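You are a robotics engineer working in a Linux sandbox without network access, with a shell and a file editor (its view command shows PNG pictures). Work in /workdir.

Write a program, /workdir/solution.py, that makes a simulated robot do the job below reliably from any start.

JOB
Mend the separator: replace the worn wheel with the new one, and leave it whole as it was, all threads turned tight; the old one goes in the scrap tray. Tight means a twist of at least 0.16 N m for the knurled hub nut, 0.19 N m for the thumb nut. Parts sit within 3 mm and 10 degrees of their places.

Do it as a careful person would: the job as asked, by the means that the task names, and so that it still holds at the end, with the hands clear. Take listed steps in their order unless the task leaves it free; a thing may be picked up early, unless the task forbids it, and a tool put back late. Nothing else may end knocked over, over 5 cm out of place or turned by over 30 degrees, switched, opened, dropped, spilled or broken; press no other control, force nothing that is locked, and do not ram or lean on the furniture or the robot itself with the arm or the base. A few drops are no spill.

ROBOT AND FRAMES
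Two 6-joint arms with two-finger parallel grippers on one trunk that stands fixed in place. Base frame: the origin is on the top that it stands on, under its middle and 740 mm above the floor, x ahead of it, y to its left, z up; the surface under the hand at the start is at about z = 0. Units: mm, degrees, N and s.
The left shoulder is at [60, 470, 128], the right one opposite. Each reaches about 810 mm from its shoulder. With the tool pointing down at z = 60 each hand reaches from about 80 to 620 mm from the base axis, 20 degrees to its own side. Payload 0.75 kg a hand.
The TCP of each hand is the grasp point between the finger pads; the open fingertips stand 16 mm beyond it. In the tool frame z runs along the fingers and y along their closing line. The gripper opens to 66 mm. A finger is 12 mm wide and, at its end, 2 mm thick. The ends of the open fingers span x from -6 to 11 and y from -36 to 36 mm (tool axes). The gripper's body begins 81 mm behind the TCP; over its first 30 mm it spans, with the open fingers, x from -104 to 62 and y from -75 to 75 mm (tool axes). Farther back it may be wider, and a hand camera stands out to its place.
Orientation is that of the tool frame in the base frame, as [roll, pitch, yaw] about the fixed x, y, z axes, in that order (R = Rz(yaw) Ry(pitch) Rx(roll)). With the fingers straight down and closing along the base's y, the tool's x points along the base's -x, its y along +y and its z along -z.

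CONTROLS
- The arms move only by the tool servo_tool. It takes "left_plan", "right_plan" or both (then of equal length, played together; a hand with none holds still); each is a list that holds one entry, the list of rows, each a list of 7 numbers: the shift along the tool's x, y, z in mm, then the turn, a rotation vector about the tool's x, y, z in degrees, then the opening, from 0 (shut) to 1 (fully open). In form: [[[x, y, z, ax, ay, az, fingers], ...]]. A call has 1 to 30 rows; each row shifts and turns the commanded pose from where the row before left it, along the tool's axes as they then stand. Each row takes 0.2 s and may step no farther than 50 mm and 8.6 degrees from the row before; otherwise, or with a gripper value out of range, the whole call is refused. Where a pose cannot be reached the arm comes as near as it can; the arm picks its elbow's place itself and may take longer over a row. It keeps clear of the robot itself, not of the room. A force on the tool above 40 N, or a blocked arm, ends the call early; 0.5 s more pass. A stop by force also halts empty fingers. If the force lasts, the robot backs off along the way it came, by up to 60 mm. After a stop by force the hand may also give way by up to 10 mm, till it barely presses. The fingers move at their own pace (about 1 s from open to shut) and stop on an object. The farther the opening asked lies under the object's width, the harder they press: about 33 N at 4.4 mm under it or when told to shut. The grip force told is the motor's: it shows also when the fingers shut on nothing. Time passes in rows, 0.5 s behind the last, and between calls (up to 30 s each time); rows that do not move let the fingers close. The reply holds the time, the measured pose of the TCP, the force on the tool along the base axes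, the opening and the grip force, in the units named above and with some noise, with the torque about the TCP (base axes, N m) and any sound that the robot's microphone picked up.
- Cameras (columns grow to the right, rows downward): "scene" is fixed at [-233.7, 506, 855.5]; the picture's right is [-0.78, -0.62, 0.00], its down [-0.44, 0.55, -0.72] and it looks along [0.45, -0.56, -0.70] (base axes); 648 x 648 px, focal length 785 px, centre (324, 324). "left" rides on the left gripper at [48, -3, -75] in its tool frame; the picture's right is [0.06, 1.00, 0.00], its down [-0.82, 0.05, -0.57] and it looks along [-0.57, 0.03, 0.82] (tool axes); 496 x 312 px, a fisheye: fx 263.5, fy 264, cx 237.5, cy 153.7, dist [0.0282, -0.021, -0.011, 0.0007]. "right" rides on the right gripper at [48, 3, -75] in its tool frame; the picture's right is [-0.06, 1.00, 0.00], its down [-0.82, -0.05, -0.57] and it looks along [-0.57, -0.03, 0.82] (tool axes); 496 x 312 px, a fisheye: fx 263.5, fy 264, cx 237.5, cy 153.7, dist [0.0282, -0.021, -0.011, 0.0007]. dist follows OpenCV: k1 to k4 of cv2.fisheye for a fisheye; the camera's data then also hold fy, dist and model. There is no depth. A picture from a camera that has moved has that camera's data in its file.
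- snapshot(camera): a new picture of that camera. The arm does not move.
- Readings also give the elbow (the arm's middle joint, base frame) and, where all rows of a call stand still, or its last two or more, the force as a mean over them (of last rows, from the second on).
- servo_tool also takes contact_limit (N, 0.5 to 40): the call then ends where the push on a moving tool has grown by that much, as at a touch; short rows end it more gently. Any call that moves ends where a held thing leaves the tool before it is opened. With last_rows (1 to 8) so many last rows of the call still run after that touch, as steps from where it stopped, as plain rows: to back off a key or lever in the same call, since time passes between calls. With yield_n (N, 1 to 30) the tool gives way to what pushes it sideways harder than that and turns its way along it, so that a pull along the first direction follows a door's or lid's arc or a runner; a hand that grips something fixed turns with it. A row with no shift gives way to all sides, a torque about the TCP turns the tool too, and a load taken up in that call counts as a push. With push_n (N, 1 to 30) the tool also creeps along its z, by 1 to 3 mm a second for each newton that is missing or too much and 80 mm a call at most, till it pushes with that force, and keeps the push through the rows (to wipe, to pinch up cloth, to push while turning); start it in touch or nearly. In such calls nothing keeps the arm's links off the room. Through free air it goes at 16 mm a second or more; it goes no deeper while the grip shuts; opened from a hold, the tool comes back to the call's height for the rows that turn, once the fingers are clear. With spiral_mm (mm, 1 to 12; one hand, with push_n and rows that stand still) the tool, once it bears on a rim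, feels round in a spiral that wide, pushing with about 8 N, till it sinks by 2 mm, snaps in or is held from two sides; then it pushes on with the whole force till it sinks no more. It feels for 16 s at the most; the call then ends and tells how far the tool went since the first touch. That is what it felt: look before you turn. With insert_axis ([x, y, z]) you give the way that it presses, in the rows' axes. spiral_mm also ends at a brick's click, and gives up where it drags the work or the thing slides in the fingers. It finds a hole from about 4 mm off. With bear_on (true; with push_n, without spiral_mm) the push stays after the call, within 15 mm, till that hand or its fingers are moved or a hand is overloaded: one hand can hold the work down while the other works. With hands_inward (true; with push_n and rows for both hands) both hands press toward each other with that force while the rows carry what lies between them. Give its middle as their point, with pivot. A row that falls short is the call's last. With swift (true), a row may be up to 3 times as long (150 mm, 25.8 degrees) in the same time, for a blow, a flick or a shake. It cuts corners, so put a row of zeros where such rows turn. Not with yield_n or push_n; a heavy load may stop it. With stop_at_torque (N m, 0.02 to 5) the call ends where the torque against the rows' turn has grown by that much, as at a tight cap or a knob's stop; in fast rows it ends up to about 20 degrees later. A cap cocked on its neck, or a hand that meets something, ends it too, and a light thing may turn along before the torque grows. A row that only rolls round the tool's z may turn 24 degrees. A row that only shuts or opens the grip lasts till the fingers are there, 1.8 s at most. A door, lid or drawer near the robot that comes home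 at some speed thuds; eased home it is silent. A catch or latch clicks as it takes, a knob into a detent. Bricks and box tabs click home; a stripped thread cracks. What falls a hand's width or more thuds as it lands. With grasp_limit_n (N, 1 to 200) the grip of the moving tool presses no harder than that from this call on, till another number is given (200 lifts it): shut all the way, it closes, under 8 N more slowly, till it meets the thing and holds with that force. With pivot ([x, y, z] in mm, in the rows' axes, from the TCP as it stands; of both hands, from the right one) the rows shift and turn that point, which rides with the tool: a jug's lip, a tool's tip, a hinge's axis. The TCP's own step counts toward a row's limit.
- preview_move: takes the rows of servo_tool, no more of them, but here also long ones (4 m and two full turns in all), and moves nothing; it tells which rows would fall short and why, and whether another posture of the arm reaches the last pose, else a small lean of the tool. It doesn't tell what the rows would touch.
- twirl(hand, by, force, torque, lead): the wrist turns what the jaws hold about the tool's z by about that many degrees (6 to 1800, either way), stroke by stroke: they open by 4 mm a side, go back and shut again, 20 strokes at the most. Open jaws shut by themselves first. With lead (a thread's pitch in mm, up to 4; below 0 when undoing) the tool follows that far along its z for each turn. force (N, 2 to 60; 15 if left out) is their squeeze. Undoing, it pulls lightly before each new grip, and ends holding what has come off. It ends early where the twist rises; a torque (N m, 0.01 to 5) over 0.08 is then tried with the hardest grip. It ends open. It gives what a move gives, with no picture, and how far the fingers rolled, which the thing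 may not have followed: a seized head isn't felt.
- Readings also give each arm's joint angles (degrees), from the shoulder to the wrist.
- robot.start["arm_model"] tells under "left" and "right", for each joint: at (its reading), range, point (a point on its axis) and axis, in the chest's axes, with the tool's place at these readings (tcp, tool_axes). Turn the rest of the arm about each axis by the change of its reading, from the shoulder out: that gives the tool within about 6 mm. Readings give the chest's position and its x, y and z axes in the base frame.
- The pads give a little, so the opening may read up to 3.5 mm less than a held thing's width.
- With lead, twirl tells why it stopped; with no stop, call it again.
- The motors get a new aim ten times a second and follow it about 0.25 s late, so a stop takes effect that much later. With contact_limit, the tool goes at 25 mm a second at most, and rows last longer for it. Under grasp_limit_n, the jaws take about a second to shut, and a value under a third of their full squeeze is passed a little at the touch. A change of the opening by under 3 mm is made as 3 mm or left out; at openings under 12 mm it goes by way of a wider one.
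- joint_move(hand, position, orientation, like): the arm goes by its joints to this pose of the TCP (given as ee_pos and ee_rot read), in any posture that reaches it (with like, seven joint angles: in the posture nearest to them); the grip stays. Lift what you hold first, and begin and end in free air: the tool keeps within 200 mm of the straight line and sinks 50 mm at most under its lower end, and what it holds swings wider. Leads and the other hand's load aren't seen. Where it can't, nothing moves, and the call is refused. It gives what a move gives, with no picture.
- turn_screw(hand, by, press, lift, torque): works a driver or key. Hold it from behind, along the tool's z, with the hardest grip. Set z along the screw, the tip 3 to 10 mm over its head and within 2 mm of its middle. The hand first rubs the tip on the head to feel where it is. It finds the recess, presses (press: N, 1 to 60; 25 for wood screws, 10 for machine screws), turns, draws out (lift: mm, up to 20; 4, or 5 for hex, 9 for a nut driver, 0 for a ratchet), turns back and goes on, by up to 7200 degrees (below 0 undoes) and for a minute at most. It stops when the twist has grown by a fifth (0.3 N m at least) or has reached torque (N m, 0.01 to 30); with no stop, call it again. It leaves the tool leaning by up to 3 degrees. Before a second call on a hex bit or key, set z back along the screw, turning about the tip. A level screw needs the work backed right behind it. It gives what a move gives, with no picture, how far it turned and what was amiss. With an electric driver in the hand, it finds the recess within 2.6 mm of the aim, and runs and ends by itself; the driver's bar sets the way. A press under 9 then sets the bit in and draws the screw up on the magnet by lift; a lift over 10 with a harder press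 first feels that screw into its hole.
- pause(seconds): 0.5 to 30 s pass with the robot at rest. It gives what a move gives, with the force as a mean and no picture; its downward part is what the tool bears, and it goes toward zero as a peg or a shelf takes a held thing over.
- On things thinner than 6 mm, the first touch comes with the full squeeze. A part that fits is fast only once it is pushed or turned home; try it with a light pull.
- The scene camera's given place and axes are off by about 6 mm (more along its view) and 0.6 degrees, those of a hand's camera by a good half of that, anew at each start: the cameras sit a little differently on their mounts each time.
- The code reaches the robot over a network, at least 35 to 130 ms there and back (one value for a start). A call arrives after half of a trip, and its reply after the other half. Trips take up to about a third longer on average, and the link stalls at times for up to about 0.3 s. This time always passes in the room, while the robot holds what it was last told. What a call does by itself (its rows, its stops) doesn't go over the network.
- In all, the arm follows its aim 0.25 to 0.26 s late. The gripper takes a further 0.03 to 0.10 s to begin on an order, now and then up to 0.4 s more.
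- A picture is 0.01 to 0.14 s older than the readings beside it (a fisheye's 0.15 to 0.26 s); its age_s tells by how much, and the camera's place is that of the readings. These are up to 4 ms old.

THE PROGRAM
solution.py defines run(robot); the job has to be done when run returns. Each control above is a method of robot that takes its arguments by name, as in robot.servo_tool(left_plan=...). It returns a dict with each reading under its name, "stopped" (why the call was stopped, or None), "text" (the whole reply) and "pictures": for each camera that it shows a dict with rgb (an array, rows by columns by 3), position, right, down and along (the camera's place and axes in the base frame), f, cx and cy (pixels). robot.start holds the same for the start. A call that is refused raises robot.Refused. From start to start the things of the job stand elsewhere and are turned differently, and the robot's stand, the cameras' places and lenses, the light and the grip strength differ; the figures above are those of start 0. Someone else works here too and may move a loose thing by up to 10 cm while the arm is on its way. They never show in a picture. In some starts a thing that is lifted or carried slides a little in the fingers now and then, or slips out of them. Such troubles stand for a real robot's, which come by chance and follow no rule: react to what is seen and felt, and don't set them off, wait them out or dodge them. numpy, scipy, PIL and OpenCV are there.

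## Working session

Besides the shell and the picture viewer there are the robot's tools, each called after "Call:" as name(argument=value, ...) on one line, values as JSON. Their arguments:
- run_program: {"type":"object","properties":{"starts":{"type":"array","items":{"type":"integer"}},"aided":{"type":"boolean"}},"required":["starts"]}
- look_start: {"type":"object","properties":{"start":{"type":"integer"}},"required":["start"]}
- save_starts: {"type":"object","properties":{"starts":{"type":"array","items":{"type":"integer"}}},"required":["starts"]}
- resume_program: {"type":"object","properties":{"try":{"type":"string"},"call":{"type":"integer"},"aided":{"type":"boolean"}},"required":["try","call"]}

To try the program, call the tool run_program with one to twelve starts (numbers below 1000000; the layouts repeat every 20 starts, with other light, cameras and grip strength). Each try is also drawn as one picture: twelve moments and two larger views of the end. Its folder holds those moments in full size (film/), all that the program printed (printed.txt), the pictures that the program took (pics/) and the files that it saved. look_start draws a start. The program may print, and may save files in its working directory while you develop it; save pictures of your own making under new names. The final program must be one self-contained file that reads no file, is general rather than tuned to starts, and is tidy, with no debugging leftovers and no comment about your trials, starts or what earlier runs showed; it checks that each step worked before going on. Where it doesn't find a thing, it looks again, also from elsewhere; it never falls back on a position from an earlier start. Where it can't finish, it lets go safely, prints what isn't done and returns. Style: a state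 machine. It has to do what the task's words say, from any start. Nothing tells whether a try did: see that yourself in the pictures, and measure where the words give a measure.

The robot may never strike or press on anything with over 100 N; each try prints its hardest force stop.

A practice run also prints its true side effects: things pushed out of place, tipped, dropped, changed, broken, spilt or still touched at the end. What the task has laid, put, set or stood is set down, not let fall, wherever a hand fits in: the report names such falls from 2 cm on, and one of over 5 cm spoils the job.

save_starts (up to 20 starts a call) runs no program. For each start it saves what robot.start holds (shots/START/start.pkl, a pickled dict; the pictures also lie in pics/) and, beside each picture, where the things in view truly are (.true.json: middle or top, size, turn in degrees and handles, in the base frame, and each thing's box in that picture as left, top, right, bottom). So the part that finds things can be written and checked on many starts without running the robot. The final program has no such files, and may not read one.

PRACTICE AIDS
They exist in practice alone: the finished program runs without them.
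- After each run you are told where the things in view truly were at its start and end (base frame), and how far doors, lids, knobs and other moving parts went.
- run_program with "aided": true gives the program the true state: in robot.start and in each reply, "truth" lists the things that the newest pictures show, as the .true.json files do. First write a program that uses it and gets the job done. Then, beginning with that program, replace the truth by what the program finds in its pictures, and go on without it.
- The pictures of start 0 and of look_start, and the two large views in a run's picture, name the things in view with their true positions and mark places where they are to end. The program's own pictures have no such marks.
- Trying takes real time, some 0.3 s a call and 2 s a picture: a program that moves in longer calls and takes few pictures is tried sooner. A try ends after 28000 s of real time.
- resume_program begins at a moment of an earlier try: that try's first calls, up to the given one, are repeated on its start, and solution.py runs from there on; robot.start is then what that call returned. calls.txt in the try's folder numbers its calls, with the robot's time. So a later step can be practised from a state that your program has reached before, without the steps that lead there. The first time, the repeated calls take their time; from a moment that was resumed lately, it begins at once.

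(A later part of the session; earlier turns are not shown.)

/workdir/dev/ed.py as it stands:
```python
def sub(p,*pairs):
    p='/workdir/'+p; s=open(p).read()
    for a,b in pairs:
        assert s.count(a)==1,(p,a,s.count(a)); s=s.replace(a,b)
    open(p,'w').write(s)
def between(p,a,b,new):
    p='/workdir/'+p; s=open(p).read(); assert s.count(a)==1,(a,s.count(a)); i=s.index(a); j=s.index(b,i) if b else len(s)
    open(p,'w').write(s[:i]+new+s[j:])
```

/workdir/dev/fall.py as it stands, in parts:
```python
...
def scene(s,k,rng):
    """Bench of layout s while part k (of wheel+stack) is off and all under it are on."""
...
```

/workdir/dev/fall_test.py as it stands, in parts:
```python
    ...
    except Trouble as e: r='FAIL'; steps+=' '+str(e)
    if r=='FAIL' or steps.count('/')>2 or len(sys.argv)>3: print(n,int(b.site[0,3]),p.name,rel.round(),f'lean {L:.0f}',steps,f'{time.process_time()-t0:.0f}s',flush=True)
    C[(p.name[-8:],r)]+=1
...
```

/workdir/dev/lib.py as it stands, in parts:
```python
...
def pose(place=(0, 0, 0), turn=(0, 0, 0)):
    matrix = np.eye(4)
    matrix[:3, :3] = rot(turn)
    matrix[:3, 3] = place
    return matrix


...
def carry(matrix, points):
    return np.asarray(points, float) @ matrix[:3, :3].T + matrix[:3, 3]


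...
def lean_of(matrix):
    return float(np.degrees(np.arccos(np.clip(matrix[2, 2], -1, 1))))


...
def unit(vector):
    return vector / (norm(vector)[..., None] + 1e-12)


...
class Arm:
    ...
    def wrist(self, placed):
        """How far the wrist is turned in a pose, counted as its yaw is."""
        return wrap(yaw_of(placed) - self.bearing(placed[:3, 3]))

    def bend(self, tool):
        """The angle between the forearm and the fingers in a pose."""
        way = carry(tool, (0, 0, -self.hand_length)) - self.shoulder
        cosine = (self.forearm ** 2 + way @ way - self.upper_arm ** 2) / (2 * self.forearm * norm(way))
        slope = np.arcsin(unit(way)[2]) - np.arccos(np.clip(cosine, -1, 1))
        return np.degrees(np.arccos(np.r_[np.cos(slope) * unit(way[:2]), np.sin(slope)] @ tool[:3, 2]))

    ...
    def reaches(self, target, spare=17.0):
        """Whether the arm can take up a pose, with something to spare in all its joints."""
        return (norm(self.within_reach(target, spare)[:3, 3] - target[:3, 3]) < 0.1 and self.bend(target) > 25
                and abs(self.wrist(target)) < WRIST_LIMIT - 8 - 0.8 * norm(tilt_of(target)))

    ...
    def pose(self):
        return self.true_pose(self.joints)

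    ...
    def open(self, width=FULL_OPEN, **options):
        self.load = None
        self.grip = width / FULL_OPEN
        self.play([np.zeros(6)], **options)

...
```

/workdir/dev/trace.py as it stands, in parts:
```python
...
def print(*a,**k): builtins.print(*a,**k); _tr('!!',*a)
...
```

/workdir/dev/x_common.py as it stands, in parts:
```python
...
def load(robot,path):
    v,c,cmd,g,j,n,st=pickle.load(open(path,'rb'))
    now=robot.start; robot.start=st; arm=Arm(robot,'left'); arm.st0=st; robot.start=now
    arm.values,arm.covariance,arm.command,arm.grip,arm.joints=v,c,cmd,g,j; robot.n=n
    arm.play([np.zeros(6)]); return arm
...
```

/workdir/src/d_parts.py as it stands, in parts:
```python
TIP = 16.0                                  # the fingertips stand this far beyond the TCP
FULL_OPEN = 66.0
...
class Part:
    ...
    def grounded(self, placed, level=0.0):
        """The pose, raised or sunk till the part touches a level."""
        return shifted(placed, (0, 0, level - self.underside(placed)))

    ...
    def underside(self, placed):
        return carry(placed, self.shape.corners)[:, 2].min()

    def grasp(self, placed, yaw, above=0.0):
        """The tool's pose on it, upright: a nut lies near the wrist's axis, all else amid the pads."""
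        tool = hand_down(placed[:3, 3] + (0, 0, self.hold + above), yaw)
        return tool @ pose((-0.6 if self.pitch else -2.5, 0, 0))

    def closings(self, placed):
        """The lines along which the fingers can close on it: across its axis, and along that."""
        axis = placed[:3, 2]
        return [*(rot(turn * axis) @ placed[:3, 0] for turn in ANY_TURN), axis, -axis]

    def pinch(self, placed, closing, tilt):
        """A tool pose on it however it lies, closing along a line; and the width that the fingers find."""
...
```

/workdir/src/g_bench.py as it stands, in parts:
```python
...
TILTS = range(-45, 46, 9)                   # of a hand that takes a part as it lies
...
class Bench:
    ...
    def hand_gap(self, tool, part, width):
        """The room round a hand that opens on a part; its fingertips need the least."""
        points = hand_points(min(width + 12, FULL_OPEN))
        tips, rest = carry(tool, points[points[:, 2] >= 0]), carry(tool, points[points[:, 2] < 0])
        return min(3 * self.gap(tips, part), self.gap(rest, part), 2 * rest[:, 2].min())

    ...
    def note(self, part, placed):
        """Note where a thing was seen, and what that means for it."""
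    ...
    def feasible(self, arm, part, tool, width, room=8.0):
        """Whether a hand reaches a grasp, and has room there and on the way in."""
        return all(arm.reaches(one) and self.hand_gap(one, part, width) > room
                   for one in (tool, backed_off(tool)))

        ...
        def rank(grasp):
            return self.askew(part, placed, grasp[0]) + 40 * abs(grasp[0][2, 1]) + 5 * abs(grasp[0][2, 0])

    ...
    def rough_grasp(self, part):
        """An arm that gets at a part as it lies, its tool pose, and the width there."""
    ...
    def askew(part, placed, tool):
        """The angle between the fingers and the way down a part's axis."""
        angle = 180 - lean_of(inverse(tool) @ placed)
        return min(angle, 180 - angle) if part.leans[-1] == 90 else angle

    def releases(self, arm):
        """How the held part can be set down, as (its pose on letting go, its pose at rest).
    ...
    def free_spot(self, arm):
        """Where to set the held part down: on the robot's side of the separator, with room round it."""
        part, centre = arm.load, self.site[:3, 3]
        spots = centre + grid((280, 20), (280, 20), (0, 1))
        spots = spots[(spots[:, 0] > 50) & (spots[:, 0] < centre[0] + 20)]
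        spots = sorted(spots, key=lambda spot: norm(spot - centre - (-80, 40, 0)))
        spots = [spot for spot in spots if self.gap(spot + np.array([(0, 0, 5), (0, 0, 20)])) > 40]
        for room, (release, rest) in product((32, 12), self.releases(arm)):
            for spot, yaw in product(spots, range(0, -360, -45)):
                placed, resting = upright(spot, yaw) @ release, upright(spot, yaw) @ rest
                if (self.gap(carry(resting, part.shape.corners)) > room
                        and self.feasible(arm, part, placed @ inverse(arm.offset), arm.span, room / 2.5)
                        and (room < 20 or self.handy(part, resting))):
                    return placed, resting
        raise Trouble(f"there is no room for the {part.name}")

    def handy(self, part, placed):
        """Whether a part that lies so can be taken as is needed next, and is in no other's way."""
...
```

```bash
cd /workdir && cat /tmp/o0.txt; cat > /tmp/e5.py <<'E'
from ed import *
between('src/g_bench.py','        grasps = [part.pinch(placed, closing, tilt)','    def rough_grasp(','''        def rank(grasp):
            tool = grasp[0]
            return self.askew(part, placed, tool) + 40 * abs(tool[2, 1]) + 5 * abs(tool[2, 0])

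        grasps = [part.pinch(placed, closing, tilt) for closing in part.closings(placed) for tilt in TILTS]
        for tool, width in sorted(grasps, key=rank):
            lowest = carry(tool, (3, 0, TIP))[2] - (width / 2 + 8) * abs(tool[2, 1])
            if (lean_of(tool) > 127 and width < FULL_OPEN - 8 and lowest > part.underside(placed)
                    and self.feasible(arm, part, tool, width, room)):
                return tool, width
        return None

''')
between('src/g_bench.py','        tips = 70 if part','                placed = part.grounded(pose(turn=turn','''        goals = ([((0, 0, 1), 72)] if part is self.guard else [((0, 0, 1), 30), (unit(axis * (1, 1, 0)), 8)])
        for goal, slack in (*goals, ((0, 0, -1), 30), (axis, 1)):
            angle = np.degrees(np.arccos(np.clip(axis @ goal, -1, 1)))
            pivot = unit(np.cross(axis, goal))
            for turn in np.arange(min(angle, 66), angle - slack, -3):
''')
E
dev/py /tmp/e5.py && python3 dev/build.py lib; timeout 560 dev/py dev/fall_test.py 1 2 3 | awk '$0 ~ /lean 1[0-9][0-9]/ || /^\(/'
```

```text
0 330 new wheel [36. 28. 62.] lean 176  l27/55>180>180 l36/55>96>90 l36/30>9>0 9s
2 280 hub nut [-26.  62.  58.] lean 180  l0/30>0>0 1s
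4 330 right thumb nut [-17. -31. 130.] lean 90  l33/26>21>0 1s
6 230 new wheel [-91.   4.  13.] lean 173  l45/55>179>180 l45/55>180>180 l45/55>180>180 l45/55>180>180 l45/55>180>180 endless 20s
8 330 hub nut [  1.  -1. 101.] lean 0  l0/30>0>0 1s
10 330 right thumb nut [-282.  -20.   12.] lean 90  no hand gets at the right thumb nut 3s
12 230 new wheel [-161. -131.   11.] lean 0  l9/30>0>0 1s
14 330 hub nut [-62.  48.  14.] lean 90  l18/16>90>90 l36/30>12>0 4s
16 230 right thumb nut [-19.  -9. 125.] lean 0  l0/26>0>0 2s
18 330 new wheel [-39. -15.  61.] lean 0  l0/30>0>0 1s
20 330 hub nut [-11. 116.  14.] lean 90  l27/30>15>0 2s
22 330 right thumb nut [-13. -32. 125.] lean 0  l0/26>0>0 1s
24 330 new wheel [-165.   39.   16.] lean 10  l9/30>0>0 1s
26 330 hub nut [-24.  88.   8.] lean 0  no hand gets at the hub nut 6s
28 230 right thumb nut [-76. 100.   8.] lean 180  l36/26>180>180 l45/26>93>90 l39/26>12>0 7s
30 280 new wheel [-18. -15.  79.] lean 62  l50/30>0>0 1s
32 330 hub nut [-22. 151.   8.] lean 0  0s
34 330 right thumb nut [-74.  33.  12.] lean 90  l27/16>90>90 l36/26>12>0 3s
36 330 new wheel [-79.  -7.  11.] lean 180  l45/55>90>90 l36/30>3>0 3s
38 330 hub nut [-180.   54.   13.] lean 180  0s
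40 330 right thumb nut [-87.  18.   8.] lean 180  l9/26>180>180 l45/26>93>90 l27/26>21>0 9s
42 330 new wheel [-34. -14.  61.] lean 0  l0/30>0>0 1s
44 330 hub nut [-37. 107.   8.] lean 0  l18/30>0>0 1s
46 230 right thumb nut [-97.  75.   8.] lean 0  0s
48 330 new wheel [-95. -15.  11.] lean 180  l45/55>90>90 l36/30>3>0 3s
50 330 hub nut [-67.  89.  14.] lean 90  l18/16>90>90 l36/30>12>0 2s
52 330 right thumb nut [-267.  -40.   12.] lean 90  l36/16>90>90 l38/26>12>0 3s
54 330 new wheel [-127.   78.   17.] lean 152  l46/55>90>90 l27/30>18>0 2s
56 230 hub nut [-149.   64.    8.] lean 180  0s
58 230 right thumb nut [-88.  53.   8.] lean 180  l36/26>180>180 l45/26>93>90 l39/26>12>0 8s
60 330 new wheel [-34. -14.  61.] lean 0  l0/30>0>0 1s
62 330 hub nut [-70.  83.  14.] lean 90  l27/30>21>0 1s
64 330 right thumb nut [-24. -17. 125.] lean 0  l0/26>0>0 1s
66 230 new wheel [-109.  -46.   11.] lean 0  0s
68 230 hub nut [-86.  13.   8.] lean 0  l9/30>0>0 1s
70 330 right thumb nut [-190.  -46.    8.] lean 180  r45/26>93>90 l27/26>21>0 3s
72 280 new wheel [-137.  -48.   13.] lean 173  l36/55>90>90 l45/30>3>0 3s
74 280 hub nut [-63.  75.  14.] lean 90  l18/16>90>90 l36/30>9>0 4s
76 330 right thumb nut [-17. -26. 125.] lean 0  l0/26>0>0 1s
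78 330 new wheel [128.  81.  11.] lean 0  l18/30>0>0 1s
82 330 right thumb nut [-130.  -17.    8.] lean 180  l45/26>93>90 l27/26>15>0 2s
84 230 new wheel [-90. -78.  11.] lean 0  0s
86 330 hub nut [-291. -131.   14.] lean 90  r36/30>12>0 1s
88 330 right thumb nut [-23. -16. 125.] lean 0  l0/26>0>0 1s
90 330 new wheel [-97. -25.  11.] lean 180  l45/55>90>90 l36/30>3>0 3s
92 330 hub nut [-21.  71.  58.] lean 0  l0/30>0>0 1s
94 230 right thumb nut [ -4. -25. 130.] lean 90  l18/26>30>0 2s
96 330 new wheel [-25. -12.  78.] lean 54  l45/30>0>0 1s
98 330 hub nut [-149.   16.   14.] lean 90  l36/30>9>0 1s
100 330 right thumb nut [-60. -28.   8.] lean 180  no hand gets at the right thumb nut 10s
102 330 new wheel [-31. -12.  61.] lean 0  l0/30>0>0 1s
106 330 right thumb nut [ 12. -62. 129.] lean 90  r46/26>0>0 1s
108 230 new wheel [-147.  -69.   11.] lean 0  l18/30>0>0 3s
110 330 hub nut [-33.  71.  64.] lean 90  l45/30>6>0 2s
112 230 right thumb nut [-19. -24. 125.] lean 0  l0/26>0>0 1s
114 330 new wheel [-37. -15.  61.] lean 0  l0/30>0>0 1s
116 330 hub nut [-37. 100.   8.] lean 180  l18/30>0>0 2s
118 330 right thumb nut [-20. -22. 125.] lean 0  l0/26>0>0 1s
120 330 new wheel [-163.    4.   11.] lean 0  0s
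124 330 right thumb nut [  52. -115.    8.] lean 0  r18/26>0>0 2s
126 330 new wheel [-135.  -12.   11.] lean 180  l36/55>93>90 l36/30>3>0 5s
130 330 right thumb nut [-279. -253.   12.] lean 90  r36/26>6>0 2s
132 230 new wheel [ -35. -144.   11.] lean 180  r45/55>90>90 l27/30>90>90 l36/30>90>90 l36/30>90>90 l36/30>90>90 endless 17s
134 330 hub nut [-127.   50.   14.] lean 90  l0/16>90>90 l36/30>12>0 3s
136 330 right thumb nut [-146.   67.    8.] lean 180  l45/26>93>90 l27/26>15>0 3s
138 330 new wheel [-87.  -5.  11.] lean 180  l45/55>90>90 l36/30>3>0 4s
140 230 hub nut [-135.   29.    8.] lean 0  0s
142 330 right thumb nut [-77.   7.   8.] lean 180  l45/26>93>90 l36/26>12>0 5s
144 230 new wheel [ -26. -180.   11.] lean 0  r0/30>0>0 1s
146 330 hub nut [-36.  91.  14.] lean 90  l27/30>21>0 2s
148 280 right thumb nut [-41. -19.  58.] lean 0  l18/26>0>0 2s
150 230 new wheel [ -41. -103.   11.] lean 180  r45/55>90>90 l39/30>90>90 l36/30>90>90 l36/30>90>90 l36/30>90>90 endless 10s
152 330 hub nut [-79.  18.  14.] lean 90  l27/16>90>90 l37/30>12>0 3s
154 330 right thumb nut [-72. -35.  12.] lean 90  l45/26>6>0 1s
156 330 new wheel [-138.  -18.   11.] lean 0  0s
158 330 hub nut [-25.  27.  64.] lean 31  l32/30>0>0 2s
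160 330 right thumb nut [-68.  58.   8.] lean 0  l18/26>0>0 1s
162 330 new wheel [-187.   -9.   14.] lean 6  0s
164 330 hub nut [-150.  106.   14.] lean 90  l36/30>12>0 1s
166 330 right thumb nut [-171.   -2.    8.] lean 180  l45/26>93>90 l36/26>12>0 2s
168 330 new wheel [-87.  13.  13.] lean 173  l45/55>90>90 l39/30>9>0 2s
170 330 hub nut [-19. 170.  16.] lean 135  l15/30>0>0 1s
172 330 right thumb nut [ 12. -41. 130.] lean 90  r10/26>90>90 l36/26>12>0 3s
174 330 new wheel [-30. -11.  61.] lean 0  l0/30>0>0 1s
176 330 hub nut [-25. 169.  14.] lean 90  l0/16>90>90 l36/30>12>0 4s
178 330 right thumb nut [-59.  17.  11.] lean 48  l47/26>0>0 3s
180 330 new wheel [-115.   84.   25.] lean 112  l45/55>25>0 1s
182 330 hub nut [-166.  -10.   14.] lean 90  l37/30>12>0 1s
184 330 right thumb nut [-126.  -16.    8.] lean 180  l45/26>93>90 l36/26>12>0 2s
186 330 new wheel [-73. -11.  28.] lean 51  l45/30>0>0 1s
188 330 hub nut [-16. 115.  14.] lean 90  l27/30>21>0 1s
190 330 right thumb nut [-231. -105.   12.] lean 90  l9/26>90>90 l18/26>30>0 2s
192 330 new wheel [ -0.  -1. 103.] lean 0  l0/30>0>0 0s
194 280 hub nut [-23.  44.  58.] lean 180  l18/30>0>0 1s
198 330 new wheel [-91.  12.  17.] lean 146  l38/55>90>90 l27/30>18>0 2s
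200 230 hub nut [-68.   8.   8.] lean 180  l27/30>0>0 2s
202 230 right thumb nut [-22.  -1. 125.] lean 0  l0/26>0>0 1s
204 330 new wheel [-87. -39.  29.] lean 53  l45/30>0>0 1s
206 330 hub nut [-24.  64.  58.] lean 0  l0/30>0>0 1s
208 230 right thumb nut [-99.  70.  14.] lean 133  l36/26>90>90 l36/26>12>0 3s
210 330 new wheel [-106.  -41.   11.] lean 0  l0/30>0>0 1s
214 330 right thumb nut [-138.  -40.   12.] lean 90  l28/26>15>0 1s
216 330 new wheel [-122.  -12.   11.] lean 180  l45/55>90>90 l36/30>3>0 3s
218 230 hub nut [-73.  11.   8.] lean 0  l27/30>0>0 2s
220 230 right thumb nut [-77.  51.   8.] lean 0  l18/26>0>0 3s
222 230 new wheel [-102. -236.   11.] lean 0  r0/30>0>0 1s
224 330 hub nut [ 81. 118.  14.] lean 90  no hand gets at the hub nut 2s
226 330 right thumb nut [ -0. -36. 130.] lean 90  l0/16>90>90 l38/26>6>0 2s
228 230 new wheel [-19. -26.  66.] lean 156  l48/55>180>180 r45/55>90>90 l46/30>90>90 l36/30>90>90 l36/30>90>90 endless 11s
230 230 hub nut [-158.   71.    8.] lean 180  0s
232 330 right thumb nut [-251.    4.   12.] lean 90  l20/26>30>0 1s
234 330 new wheel [-162.   42.   16.] lean 10  l9/30>0>0 0s
238 330 right thumb nut [-60.  -8.   8.] lean 180  l45/26>93>90 l36/26>12>0 4s
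240 330 new wheel [-125.   83.   18.] lean 142  l47/55>90>90 l27/30>18>0 2s
242 330 hub nut [-38.  30.  58.] lean 180  l9/30>0>0 1s
244 330 right thumb nut [-10. -37. 125.] lean 0  l0/26>0>0 1s
246 330 new wheel [-124.   -6.   11.] lean 180  l45/55>90>90 l36/30>3>0 3s
248 280 hub nut [-231.   16.    8.] lean 0  l18/30>0>0 2s
250 330 right thumb nut [-146.  -15.    8.] lean 180  l45/26>93>90 l36/26>12>0 2s
252 330 new wheel [-113.  -18.   11.] lean 0  0s
254 330 hub nut [-26. 102.   8.] lean 180  l27/30>0>0 2s
256 330 right thumb nut [-132.    3.    8.] lean 180  l45/26>93>90 l36/26>12>0 2s
258 330 new wheel [-185.  -44.   14.] lean 167  l45/55>90>90 l39/30>9>0 3s
260 330 hub nut [-31.  93.   8.] lean 0  l27/30>0>0 6s
262 330 right thumb nut [-339.   11.   12.] lean 90  l45/26>90>90 l45/26>6>0 3s
264 330 new wheel [-119.   80.   18.] lean 141  l27/55>90>90 l27/30>18>0 2s
266 330 hub nut [-100.    6.    8.] lean 0  0s
268 330 right thumb nut [-10. -37. 125.] lean 0  l0/26>0>0 1s
270 330 new wheel [-43. -16.  61.] lean 0  l0/30>0>0 1s
272 330 hub nut [-86.  12.  14.] lean 90  l18/16>90>90 l36/30>12>0 4s
274 330 right thumb nut [-139.   23.    8.] lean 180  l45/26>93>90 l27/26>15>0 3s
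276 330 new wheel [-42. -17.  61.] lean 0  l0/30>0>0 1s
278 330 hub nut [-12. 170.  14.] lean 90  l18/16>90>90 l36/30>12>0 4s
280 330 right thumb nut [-68.  41.  12.] lean 90  l29/26>90>90 l45/26>6>0 6s
282 330 new wheel [-186.   -2.   14.] lean 6  0s
284 330 hub nut [-42.  32.  58.] lean 180  l0/30>0>0 1s
286 280 right thumb nut [-76.   8.   8.] lean 0  l18/26>0>0 3s
288 280 new wheel [-188.  -42.   11.] lean 0  l18/30>0>0 2s
290 280 hub nut [-44.  52.  58.] lean 180  l0/30>0>0 1s
292 330 right thumb nut [-10. -33. 130.] lean 90  l29/26>21>0 1s
294 330 new wheel [-132.   81.   18.] lean 137  l47/55>90>90 l36/30>9>0 3s
296 330 hub nut [-20.  60.  58.] lean 180  l0/30>0>0 1s
298 330 right thumb nut [ -7. -41. 127.] lean 16  l18/26>0>0 1s
300 330 new wheel [-76.  -9.  11.] lean 180  l45/55>90>90 l36/30>3>0 4s
302 330 hub nut [-27.  54.  58.] lean 180  l0/30>0>0 1s
304 330 right thumb nut [-12. -33. 125.] lean 0  l0/26>0>0 1s
306 330 new wheel [-124.  -42.   11.] lean 0  0s
308 230 hub nut [-84.  57.   8.] lean 180  l9/30>0>0 2s
310 330 right thumb nut [-52. 108.   8.] lean 180  l45/26>93>90 l36/26>12>0 3s
312 330 new wheel [-116.  -13.   11.] lean 180  l45/55>90>90 l36/30>3>0 4s
314 330 hub nut [-66.  48.  14.] lean 90  l27/16>90>90 l36/30>12>0 5s
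316 330 right thumb nut [-133.  -45.    8.] lean 180  r45/26>93>90 l27/26>21>0 4s
318 230 new wheel [ -30. -133.   13.] lean 173  r45/55>90>90 l46/30>90>90 l36/30>90>90 l36/30>90>90 l36/30>90>90 endless 15s
320 230 hub nut [-84.   9.   8.] lean 0  l18/30>0>0 2s
322 330 right thumb nut [-79. -29.  12.] lean 90  l27/26>90>90 l45/26>6>0 4s
324 280 new wheel [-90. -25.  18.] lean 142  r53/22>90>90 r45/30>3>0 4s
326 330 hub nut [-68. 110.   8.] lean 0  l9/30>0>0 2s
328 330 right thumb nut [-59.  35.  11.] lean 48  l46/26>0>0 1s
330 330 new wheel [-90. -48.  28.] lean 48  l45/30>0>0 1s
332 280 hub nut [-113.   13.   14.] lean 90  l0/16>90>90 l36/30>12>0 4s
334 330 right thumb nut [-102.  -18.    8.] lean 0  l9/26>0>0 2s
336 330 new wheel [-93. -44.  27.] lean 44  l45/30>0>0 1s
338 330 hub nut [-24.  91.   8.] lean 0  l18/30>0>0 6s
340 330 right thumb nut [ -9. -39. 125.] lean 0  l0/26>0>0 1s
342 230 new wheel [ -46. -105.   11.] lean 0  l18/30>0>0 3s
344 330 hub nut [-22.  84.  14.] lean 90  l21/30>90>90 l36/30>12>0 4s
346 280 right thumb nut [-73.   6.   8.] lean 0  l18/26>0>0 2s
348 330 new wheel [-32. -13.  61.] lean 0  l0/30>0>0 1s
350 230 hub nut [-73.  12.   8.] lean 0  l27/30>0>0 2s
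352 330 right thumb nut [-22. -48. 129.] lean 90  l45/26>6>0 1s
354 330 new wheel [-140.   30.   11.] lean 0  0s
356 330 hub nut [-21.  62.  58.] lean 0  l0/30>0>0 1s
358 230 right thumb nut [-148.   24.    8.] lean 180  l45/26>93>90 l39/26>12>0 6s
('ew wheel', 'FAIL') 5
('ew wheel', 'ok0') 9
('ew wheel', 'ok1') 27
('ew wheel', 'ok2') 18
('ew wheel', 'ok3') 1
('hub nut', 'FAIL') 2
('hub nut', 'ok0') 6
('hub nut', 'ok1') 35
('hub nut', 'ok2') 11
('humb nut', 'FAIL') 2
('humb nut', 'ok0') 1
('humb nut', 'ok1') 31
('humb nut', 'ok2') 22
('humb nut', 'ok3') 3
3 230 wheel guard [-93.  50.  12.] lean 180  no hand gets at the wheel guard 1s
15 230 wheel guard [-126.  114.   15.] lean 149  l52/55>180>180 l45/55>180>180 l45/55>180>180 l45/55>180>180 l45/55>180>180 endless 15s
21 330 wheel guard [-92. -27.  15.] lean 153  l36/55>180>180 l36/55>180>180 l36/55>180>180 l36/55>180>180 l36/55>180>180 endless 4s
51 280 wheel guard [-75.  14.  15.] lean 135  no hand gets at the wheel guard 1s
63 330 wheel guard [-177.   36.   15.] lean 135  no hand gets at the wheel guard 1s
75 330 wheel guard [-108.   17.   13.] lean 175  l18/55>180>180 l36/55>180>180 l36/55>180>180 l36/55>180>180 l36/55>180>180 endless 3s
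81 330 wheel guard [-105.   22.   24.] lean 111  l47/18>18>0 2s
93 330 wheel guard [-111.   19.   15.] lean 135  no hand gets at the wheel guard 1s
123 280 wheel guard [-77.  -2.  15.] lean 135  no hand gets at the wheel guard 1s
141 330 wheel guard [-82.   6.  17.] lean 171  no hand gets at the wheel guard 1s
147 330 wheel guard [-111.   19.   15.] lean 135  no hand gets at the wheel guard 1s
153 280 wheel guard [-99.  63.  12.] lean 180  l45/55>69>0 1s
159 230 wheel guard [-117.   58.   12.] lean 179  l18/55>180>180 l36/55>180>180 l36/55>180>180 l36/55>180>180 l36/55>180>180 endless 5s
177 330 wheel guard [-83.  -5.  19.] lean 160  l27/55>180>180 l36/55>180>180 l36/55>180>180 l36/55>180>180 l36/55>180>180 endless 4s
189 280 wheel guard [-79.  30.  15.] lean 135  no hand gets at the wheel guard 1s
213 330 wheel guard [-180.   42.   15.] lean 135  no hand gets at the wheel guard 1s
237 330 wheel guard [-124.   19.   15.] lean 135  no hand gets at the wheel guard 1s
261 280 wheel guard [-117.   94.   15.] lean 135  no hand gets at the wheel guard 1s
309 330 wheel guard [-87.  -9.  14.] lean 158  l40/55>180>180 l36/55>180>180 l36/55>180>180 l36/55>180>180 l36/55>180>180 endless 4s
321 280 wheel guard [-104.   26.   12.] lean 180  l18/55>180>180 l45/55>69>0 2s
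327 330 wheel guard [-90. -10.  14.] lean 168  l37/55>180>180 l36/55>180>180 l36/55>180>180 l36/55>180>180 l36/55>180>180 endless 6s
339 230 wheel guard [-100.   72.   12.] lean 180  l9/55>180>180 l36/55>180>180 l36/55>180>180 l36/55>180>180 l36/55>180>180 endless 7s
('el guard', 'FAIL') 19
('el guard', 'ok0') 2
('el guard', 'ok1') 38
('el guard', 'ok2') 1
```

```bash
cd /workdir && cat > /tmp/e6.py <<'E'
from ed import *
sub('src/g_bench.py',("goals = ([((0, 0, 1), 72)] if part is self.guard else [((0, 0, 1), 30), (unit(axis * (1, 1, 0)), 8)])",
"goals = [((0, 0, 1), 80)] if part is self.guard else [((0, 0, 1), 30), (unit(axis * (1, 1, 0)), 8)]"),
("for room, (release, rest) in product((32, 12), self.releases(arm)):","for (release, rest), room in product(self.releases(arm), (32, 16, 12)):"),
("(room < 20 or self.handy(part, resting))","(room < 16 or self.handy(part, resting))"))
sub('dev/fall_test.py',(" or steps.count('/')>2 or len(sys.argv)>3:"," or steps.count('/')>3:"))
E
dev/py /tmp/e6.py && python3 dev/build.py lib; cat > /tmp/f5.py <<'E'
from fall import *
F=pickle.load(open('/workdir/dev/falls.pkl','rb'))
for n in (63,93,213,261):
    s,k,P=F[n]; b,p=scene(s,k,None); b.note(p,P); print(n,P[:3,2].round(2),P[:3,3].round())
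    for c in (P[:3,2],-P[:3,2]):
        for t in (-27,0,27):
            T,w=p.pinch(P,c,t); print('  ',t,T[:3,2].round(2),round(lean_of(T)),round(w),[(a.reaches(T),round(a.bend(T)),round(a.wrist(T))) for a in (b.left,b.right)],round(b.hand_gap(T,p,w),1))
E
dev/py /tmp/f5.py
```

```text
63 [ 0.66 -0.24 -0.71] [145.  99.  23.]
   -27 [-0.75 -0.22 -0.63] 129 5 [(np.True_, 79, -36), (np.False_, 122, 171)] 0.0
   0 [-0.67  0.24 -0.71] 135 5 [(np.True_, 97, -35), (np.False_, 83, 171)] 0.0
   27 [-0.44  0.64 -0.63] 129 5 [(np.False_, 118, -35), (np.False_, 46, 171)] 6.4
   -27 [-0.44  0.64 -0.63] 129 5 [(np.False_, 118, 145), (np.True_, 47, -9)] 0.0
   0 [-0.67  0.24 -0.71] 135 5 [(np.False_, 97, 144), (np.True_, 84, -9)] 0.0
   27 [-0.75 -0.22 -0.63] 129 5 [(np.False_, 78, 144), (np.False_, 122, -9)] 0.0
93 [ 0.69 -0.16 -0.71] [211.  81.  23.]
   -27 [-0.72 -0.3  -0.63] 129 5 [(np.True_, 82, -37), (np.False_, 129, -176)] 0.0
   0 [-0.69  0.16 -0.71] 135 5 [(np.True_, 103, -37), (np.False_, 101, -176)] 0.0
   27 [-0.51  0.59 -0.63] 129 5 [(np.False_, 129, -36), (np.False_, 60, -176)] 0.0
   -27 [-0.51  0.59 -0.63] 129 5 [(np.False_, 128, 143), (np.True_, 60, 4)] 0.0
   0 [-0.69  0.16 -0.71] 135 5 [(np.False_, 102, 143), (np.False_, 105, 4)] 0.0
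   27 [-0.72 -0.3  -0.63] 129 5 [(np.False_, 82, 143), (np.False_, 129, 4)] 0.0
213 [ 0.68 -0.18 -0.71] [141. 105.  23.]
   -27 [-0.73 -0.28 -0.63] 129 5 [(np.True_, 75, -31), (np.False_, 124, 176)] 0.0
   0 [-0.69  0.18 -0.71] 135 5 [(np.True_, 93, -30), (np.False_, 90, 176)] 0.0
   27 [-0.5   0.6  -0.63] 129 5 [(np.True_, 115, -30), (np.False_, 51, 175)] 6.5
   -27 [-0.5   0.6  -0.63] 129 5 [(np.False_, 115, 150), (np.True_, 52, -4)] 5.0
   0 [-0.69  0.18 -0.71] 135 5 [(np.False_, 93, 149), (np.False_, 91, -4)] 0.0
   27 [-0.73 -0.28 -0.63] 129 5 [(np.False_, 75, 149), (np.False_, 124, -5)] 0.0
261 [ 0.64 -0.29 -0.71] [156. 157.  23.]
   -27 [-0.76 -0.15 -0.63] 129 5 [(np.True_, 82, -45), (np.False_, 118, 166)] 0.0
   0 [-0.65  0.29 -0.71] 135 5 [(np.True_, 95, -44), (np.False_, 93, 166)] 0.0
   27 [-0.39  0.67 -0.63] 129 5 [(np.True_, 111, -43), (np.False_, 44, 166)] 0.0
   -27 [-0.39  0.67 -0.63] 129 5 [(np.False_, 111, 136), (np.True_, 44, -14)] 0.0
   0 [-0.65  0.29 -0.71] 135 5 [(np.False_, 95, 135), (np.False_, 93, -14)] 0.0
   27 [-0.76 -0.15 -0.63] 129 5 [(np.False_, 82, 135), (np.False_, 118, -14)] 0.0
```

```bash
cd /workdir && ls && ls src dev && wc -l src/* solution.py
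```

```text
dev
pics
runs
shots
solution.py
src
src_v0
src_v1
src_v2
src_v3
start0
dev:
base0.py
build.py
bundle0.py
drops.py
ed.py
edge0.py
fall.py
fall_test.py
falls.pkl
finger0.py
hooks.py
kin0.py
leaf.pkl
lib.py
lib_v1.py
mont.py
moved_test.py
off.py
plan_test.py
py
trace.py
util.py
x1.py
x2.py
x3.py
x_common.py

src:
a_head.py
b_geom.py
c_shape.py
d_parts.py
e_vision.py
f_arm.py
g_bench.py
h_job.py
    15 src/a_head.py
   109 src/b_geom.py
   128 src/c_shape.py
   197 src/d_parts.py
   232 src/e_vision.py
   315 src/f_arm.py
   486 src/g_bench.py
   452 src/h_job.py
  1899 solution.py
  3833 total
```

```bash
cd /workdir && cat dev/trace.py dev/drops.py dev/build.py
```

```text
# ---- dev tracing
def print(*a,**k): builtins.print(*a,**k); _tr('!!',*a)
def _fmt(a): return np.array2string(np.asarray(a),precision=1,suppress_small=True,separator=',').replace(' ','')
def _P(T): return None if T is None else _fmt(np.r_[T[:3,3],yaw_of(T),lean_of(T)])
def _truth(robot,part):
    key={'hub nut':'knurled hub nut'}.get(part.name,'thumb nut' if 'thumb' in part.name else part.name)
    return ' '.join(f"T{_fmt(t['centre'][:2])}z{t['foot_top_z'][0]:.0f}y{t['yaw']:.0f}t{t['tilt']}" for t in (robot.truth or []) if t['name']==key and 'centre' in t)
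def _state(job):
    b=job.bench
    return dict(site=b.site,fixed=[f[1] for f in b.fixed],parts=[(p.where,p.pose,p.tight) for p in (*b.parts,b.tray)],drags=job.drags,arm=job.arm.side,part=job.part and job.part.name,
        arms={a.side:dict({k:getattr(a,k) for k in('values','covariance','calibrated','grip','span','offset','command','joints','opening','force','moment')},load=a.load and a.load.name) for a in(b.left,b.right)})
def _restore(job,s):
    b=job.bench; b.site=s['site']; b.fixed+=[(b.base,b.site)]+[(leaflet_shape(),f) for f in s.get('fixed',[])[2:]]; job.drags=s['drags']; names={p.name:p for p in (*b.parts,b.tray)}
    for p,v in zip((*b.parts,b.tray),s['parts']): p.where,p.pose,p.tight=v
    for a in(b.left,b.right):
        a.__dict__.update(s['arms'][a.side]); a.load=names.get(a.load)
    job.arm=getattr(b,s['arm']); job.part=names.get(s['part'])
STATES='survey find unscrew lift_off draw_off park scrap fetch put_on press_home start_thread screw_down check_seated inspect recover finish'.split()
def _wrap_state(name):
    f=getattr(Job,name)
    def g(self):
        r=self.robot
        _tr(f'== {name} [{self.part and self.part.name}] call {r.n} t {r.t:.0f} cpu {time.process_time():.0f}',flush=True)
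        os.makedirs('states',exist_ok=True); pickle.dump((name,_state(self)),open(f'states/{r.n}_{name}.pkl','wb'))
        if 'BEFORE' in globals():
            other=BEFORE(self,name)
            if other is not None: return other if other else None
        return f(self)
    g.__name__=name; setattr(Job,name,g)
for _n in dir(Job):
    if _n in STATES or _n in globals().get('MORE_STATES',()): _wrap_state(_n)
def _after(cls,name,say):
    f=getattr(cls,name)
    def g(self,*a,**k):
        out=f(self,*a,**k); s=say(self,out,*a,**k)
        if s: _tr('   '+s)
        return out
    setattr(cls,name,g)
_last={}
def _fit_say(v,out,shape,guess,spread,*a,**k):
    _last.setdefault('all',[]).append(f'sup {out[1]:.2f} d{_fmt(difference(out[0],guess))}'); _last['v']=(v,shape,out[0])
def _pic(tag,robot,shown=None):
    if 'v' in _last:
        v,shape,P=_last.pop('v'); os.makedirs('seen',exist_ok=True); cv2.imwrite(f'seen/{robot.n:03}_{tag}.jpg',overlay(v.picture,v.lens,v.near([(shape,P if shown is None else shown)]))[...,::-1])
    return ' | '.join(_last.pop('all',[])[-4:])
_after(View,'fit',_fit_say)
_after(View,'colour',lambda v,out,*a:_last.setdefault('all',[]).append('col'+_fmt(out)))
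_after(Bench,'sight',lambda b,out,arm,view,part,reach:f"sight [{b.robot.n}] {arm.side} {part.name} -> {_P(out)} {_truth(b.robot,part)} {_pic('sight',b.robot)}")
_after(Bench,'likely',lambda b,out,arm,view,part,*a:f"likely [{b.robot.n}] {part.name} -> {[(round(m,2),_P(T)) for m,T in out[:3]]} {_truth(b.robot,part)} {_pic('likely',b.robot,out[0][1] if out else None) and ''}")
_after(Bench,'note',lambda b,out,part,placed:f"note {part.name} {part.where}" if part.where!=LOOSE else None)
_after(Bench,'free_spot',lambda b,out,arm:f"spot {_P(out[0])} rest {_P(out[1])}")
_after(Bench,'see_seated',lambda b,out,view,part,*a,**k:f"seated {part.name} -> {out} {_truth(b.robot,part)} {_pic('seated',b.robot)}")
_after(Bench,'see_grip',lambda b,out,arm:f"grip [{b.robot.n}] {out} off {_fmt(arm.offset[:3,3])} at {_P(arm.load_pose)} {_truth(b.robot,arm.load)} {_pic('grip',b.robot)}")
_after(Bench,'calibrate',lambda b,out,arm,guess:f"calibrate {arm.side} {out} {_fmt(arm.values)} {_truth(b.robot,b.guard)}")
_after(Bench,'find_leaflet',lambda b,out:f"leaflet {_P(out[1])} {_truth(b.robot,Part('leaflet',None))}")
def _rd(a):
    T=a.pose; s=f"[{a.robot.n}] tcp {_fmt(T[:3,3])} w {a.wrist(T):.0f} op {a.opening} F {_fmt(a.force)} Mz {a.moment[2]:.2f}"
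    if a.load: s+=f' load {_fmt(a.load_pose[:3,3])}'
    return s+(' STOP' if a.stopped else '')
_after(Arm,'lower',lambda a,out,t,*x,**k:f"lower {_rd(a)} err {_fmt(difference(a.pose,t))}")
_after(Arm,'nudge',lambda a,out,s,*x,**k:f"nudge {_fmt(s)} {_rd(a)}")
_after(Arm,'roll',lambda a,out,s,*x,**k:f"roll {s:.0f} {_rd(a)}" if a.grip==0 else None)
_after(Arm,'shut',lambda a,out,*x,**k:f"shut {_rd(a)} sq {a.robot.last[a.side+'_finger_force']}")
_after(Arm,'settle',lambda a,out,t,within=.7,*x,**k:f"settle [{a.robot.n}] err {_fmt(difference(a.pose,t))}" if within<1 else None)
_after(Arm,'push',lambda a,out,f,**k:f"push {f} {k} {_rd(a)}")
def run(robot):
    robot=Recorder(robot); resume=globals().get('RESUME')
    if resume:
        folder,n,name=resume; now=robot.start; robot.start=pickle.load(open(f'/workdir/runs/{folder}/start.pkl','rb')); robot.n=n
    pickle.dump(robot.start,open('start.pkl','wb'))
    job=Job(robot)
    if resume:
        _restore(job,pickle.load(open(f'/workdir/runs/{folder}/states/{n}_{name}.pkl','rb'))[1]); job.survey=getattr(job,name)
    job.run(); _tr('drags',_fmt(np.array(job.drags)*100)); print('END t',robot.t,'cpu',round(time.process_time()))
MOST_TROUBLES=globals().get('DEV_TROUBLES',8)

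# ---- dev: induced drops
DEV_TROUBLES=16
_start=int(os.getcwd().split('start')[-1]); _rng=np.random.default_rng(_start)
_all=[('put_on',n) for n in('new wheel','spacer collar','hub nut','wheel guard','right thumb nut','left thumb nut')]+[('scrap','worn wheel')]
_plan={_all[k] for k in ((_start*3+np.array([0,2,4]))%7)}
def BEFORE(job,name):
    key=(name,job.part and job.part.name)
    if key not in _plan or not job.arm.load: return None
    _plan.discard(key); arm=job.arm; u=_rng.random()
    d=_rng.uniform(0,2.5) if u<.35 else _rng.uniform(4,25) if u<.7 else _rng.uniform(35,100)
    a=np.radians(_rng.uniform(100,260)); off=d*np.array([np.cos(a),np.sin(a),0])
    T=job.over_peg(_rng.uniform(8,20)+(0 if d<4 or job.part.peg>100 else 30*(d>15))) if name=='put_on' else shifted(arm.pose,(0,0,30*(d>15)))
    job.bench.travel(arm,shifted(T,off))
    builtins.print(f'DROP {key[1]} at d {d:.0f} z {arm.load_pose[2,3]:.0f}'); _tr('!! DROP',key,off,arm.load_pose[:3,3])
    for g in ((arm.opening+8)/66,0): job.robot.servo_tool(**{arm.side+'_plan':[[[0,0,0,0,0,0,float(g)]]]})
    arm.play([np.zeros(6)])
import sys,glob
files=sorted(glob.glob('/workdir/src/*.py'))
lib=''.join(open(f).read() for f in files)
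open('/workdir/dev/lib.py','w').write(lib+open('/workdir/dev/hooks.py').read())
if len(sys.argv)>1 and sys.argv[1]=='lib': sys.exit()
out=lib
if len(sys.argv)>1: out+=open('/workdir/dev/hooks.py').read()+''.join(open(f).read() for f in sys.argv[1:])
open('/workdir/solution.py','w').write(out.rstrip()+'\n')
```

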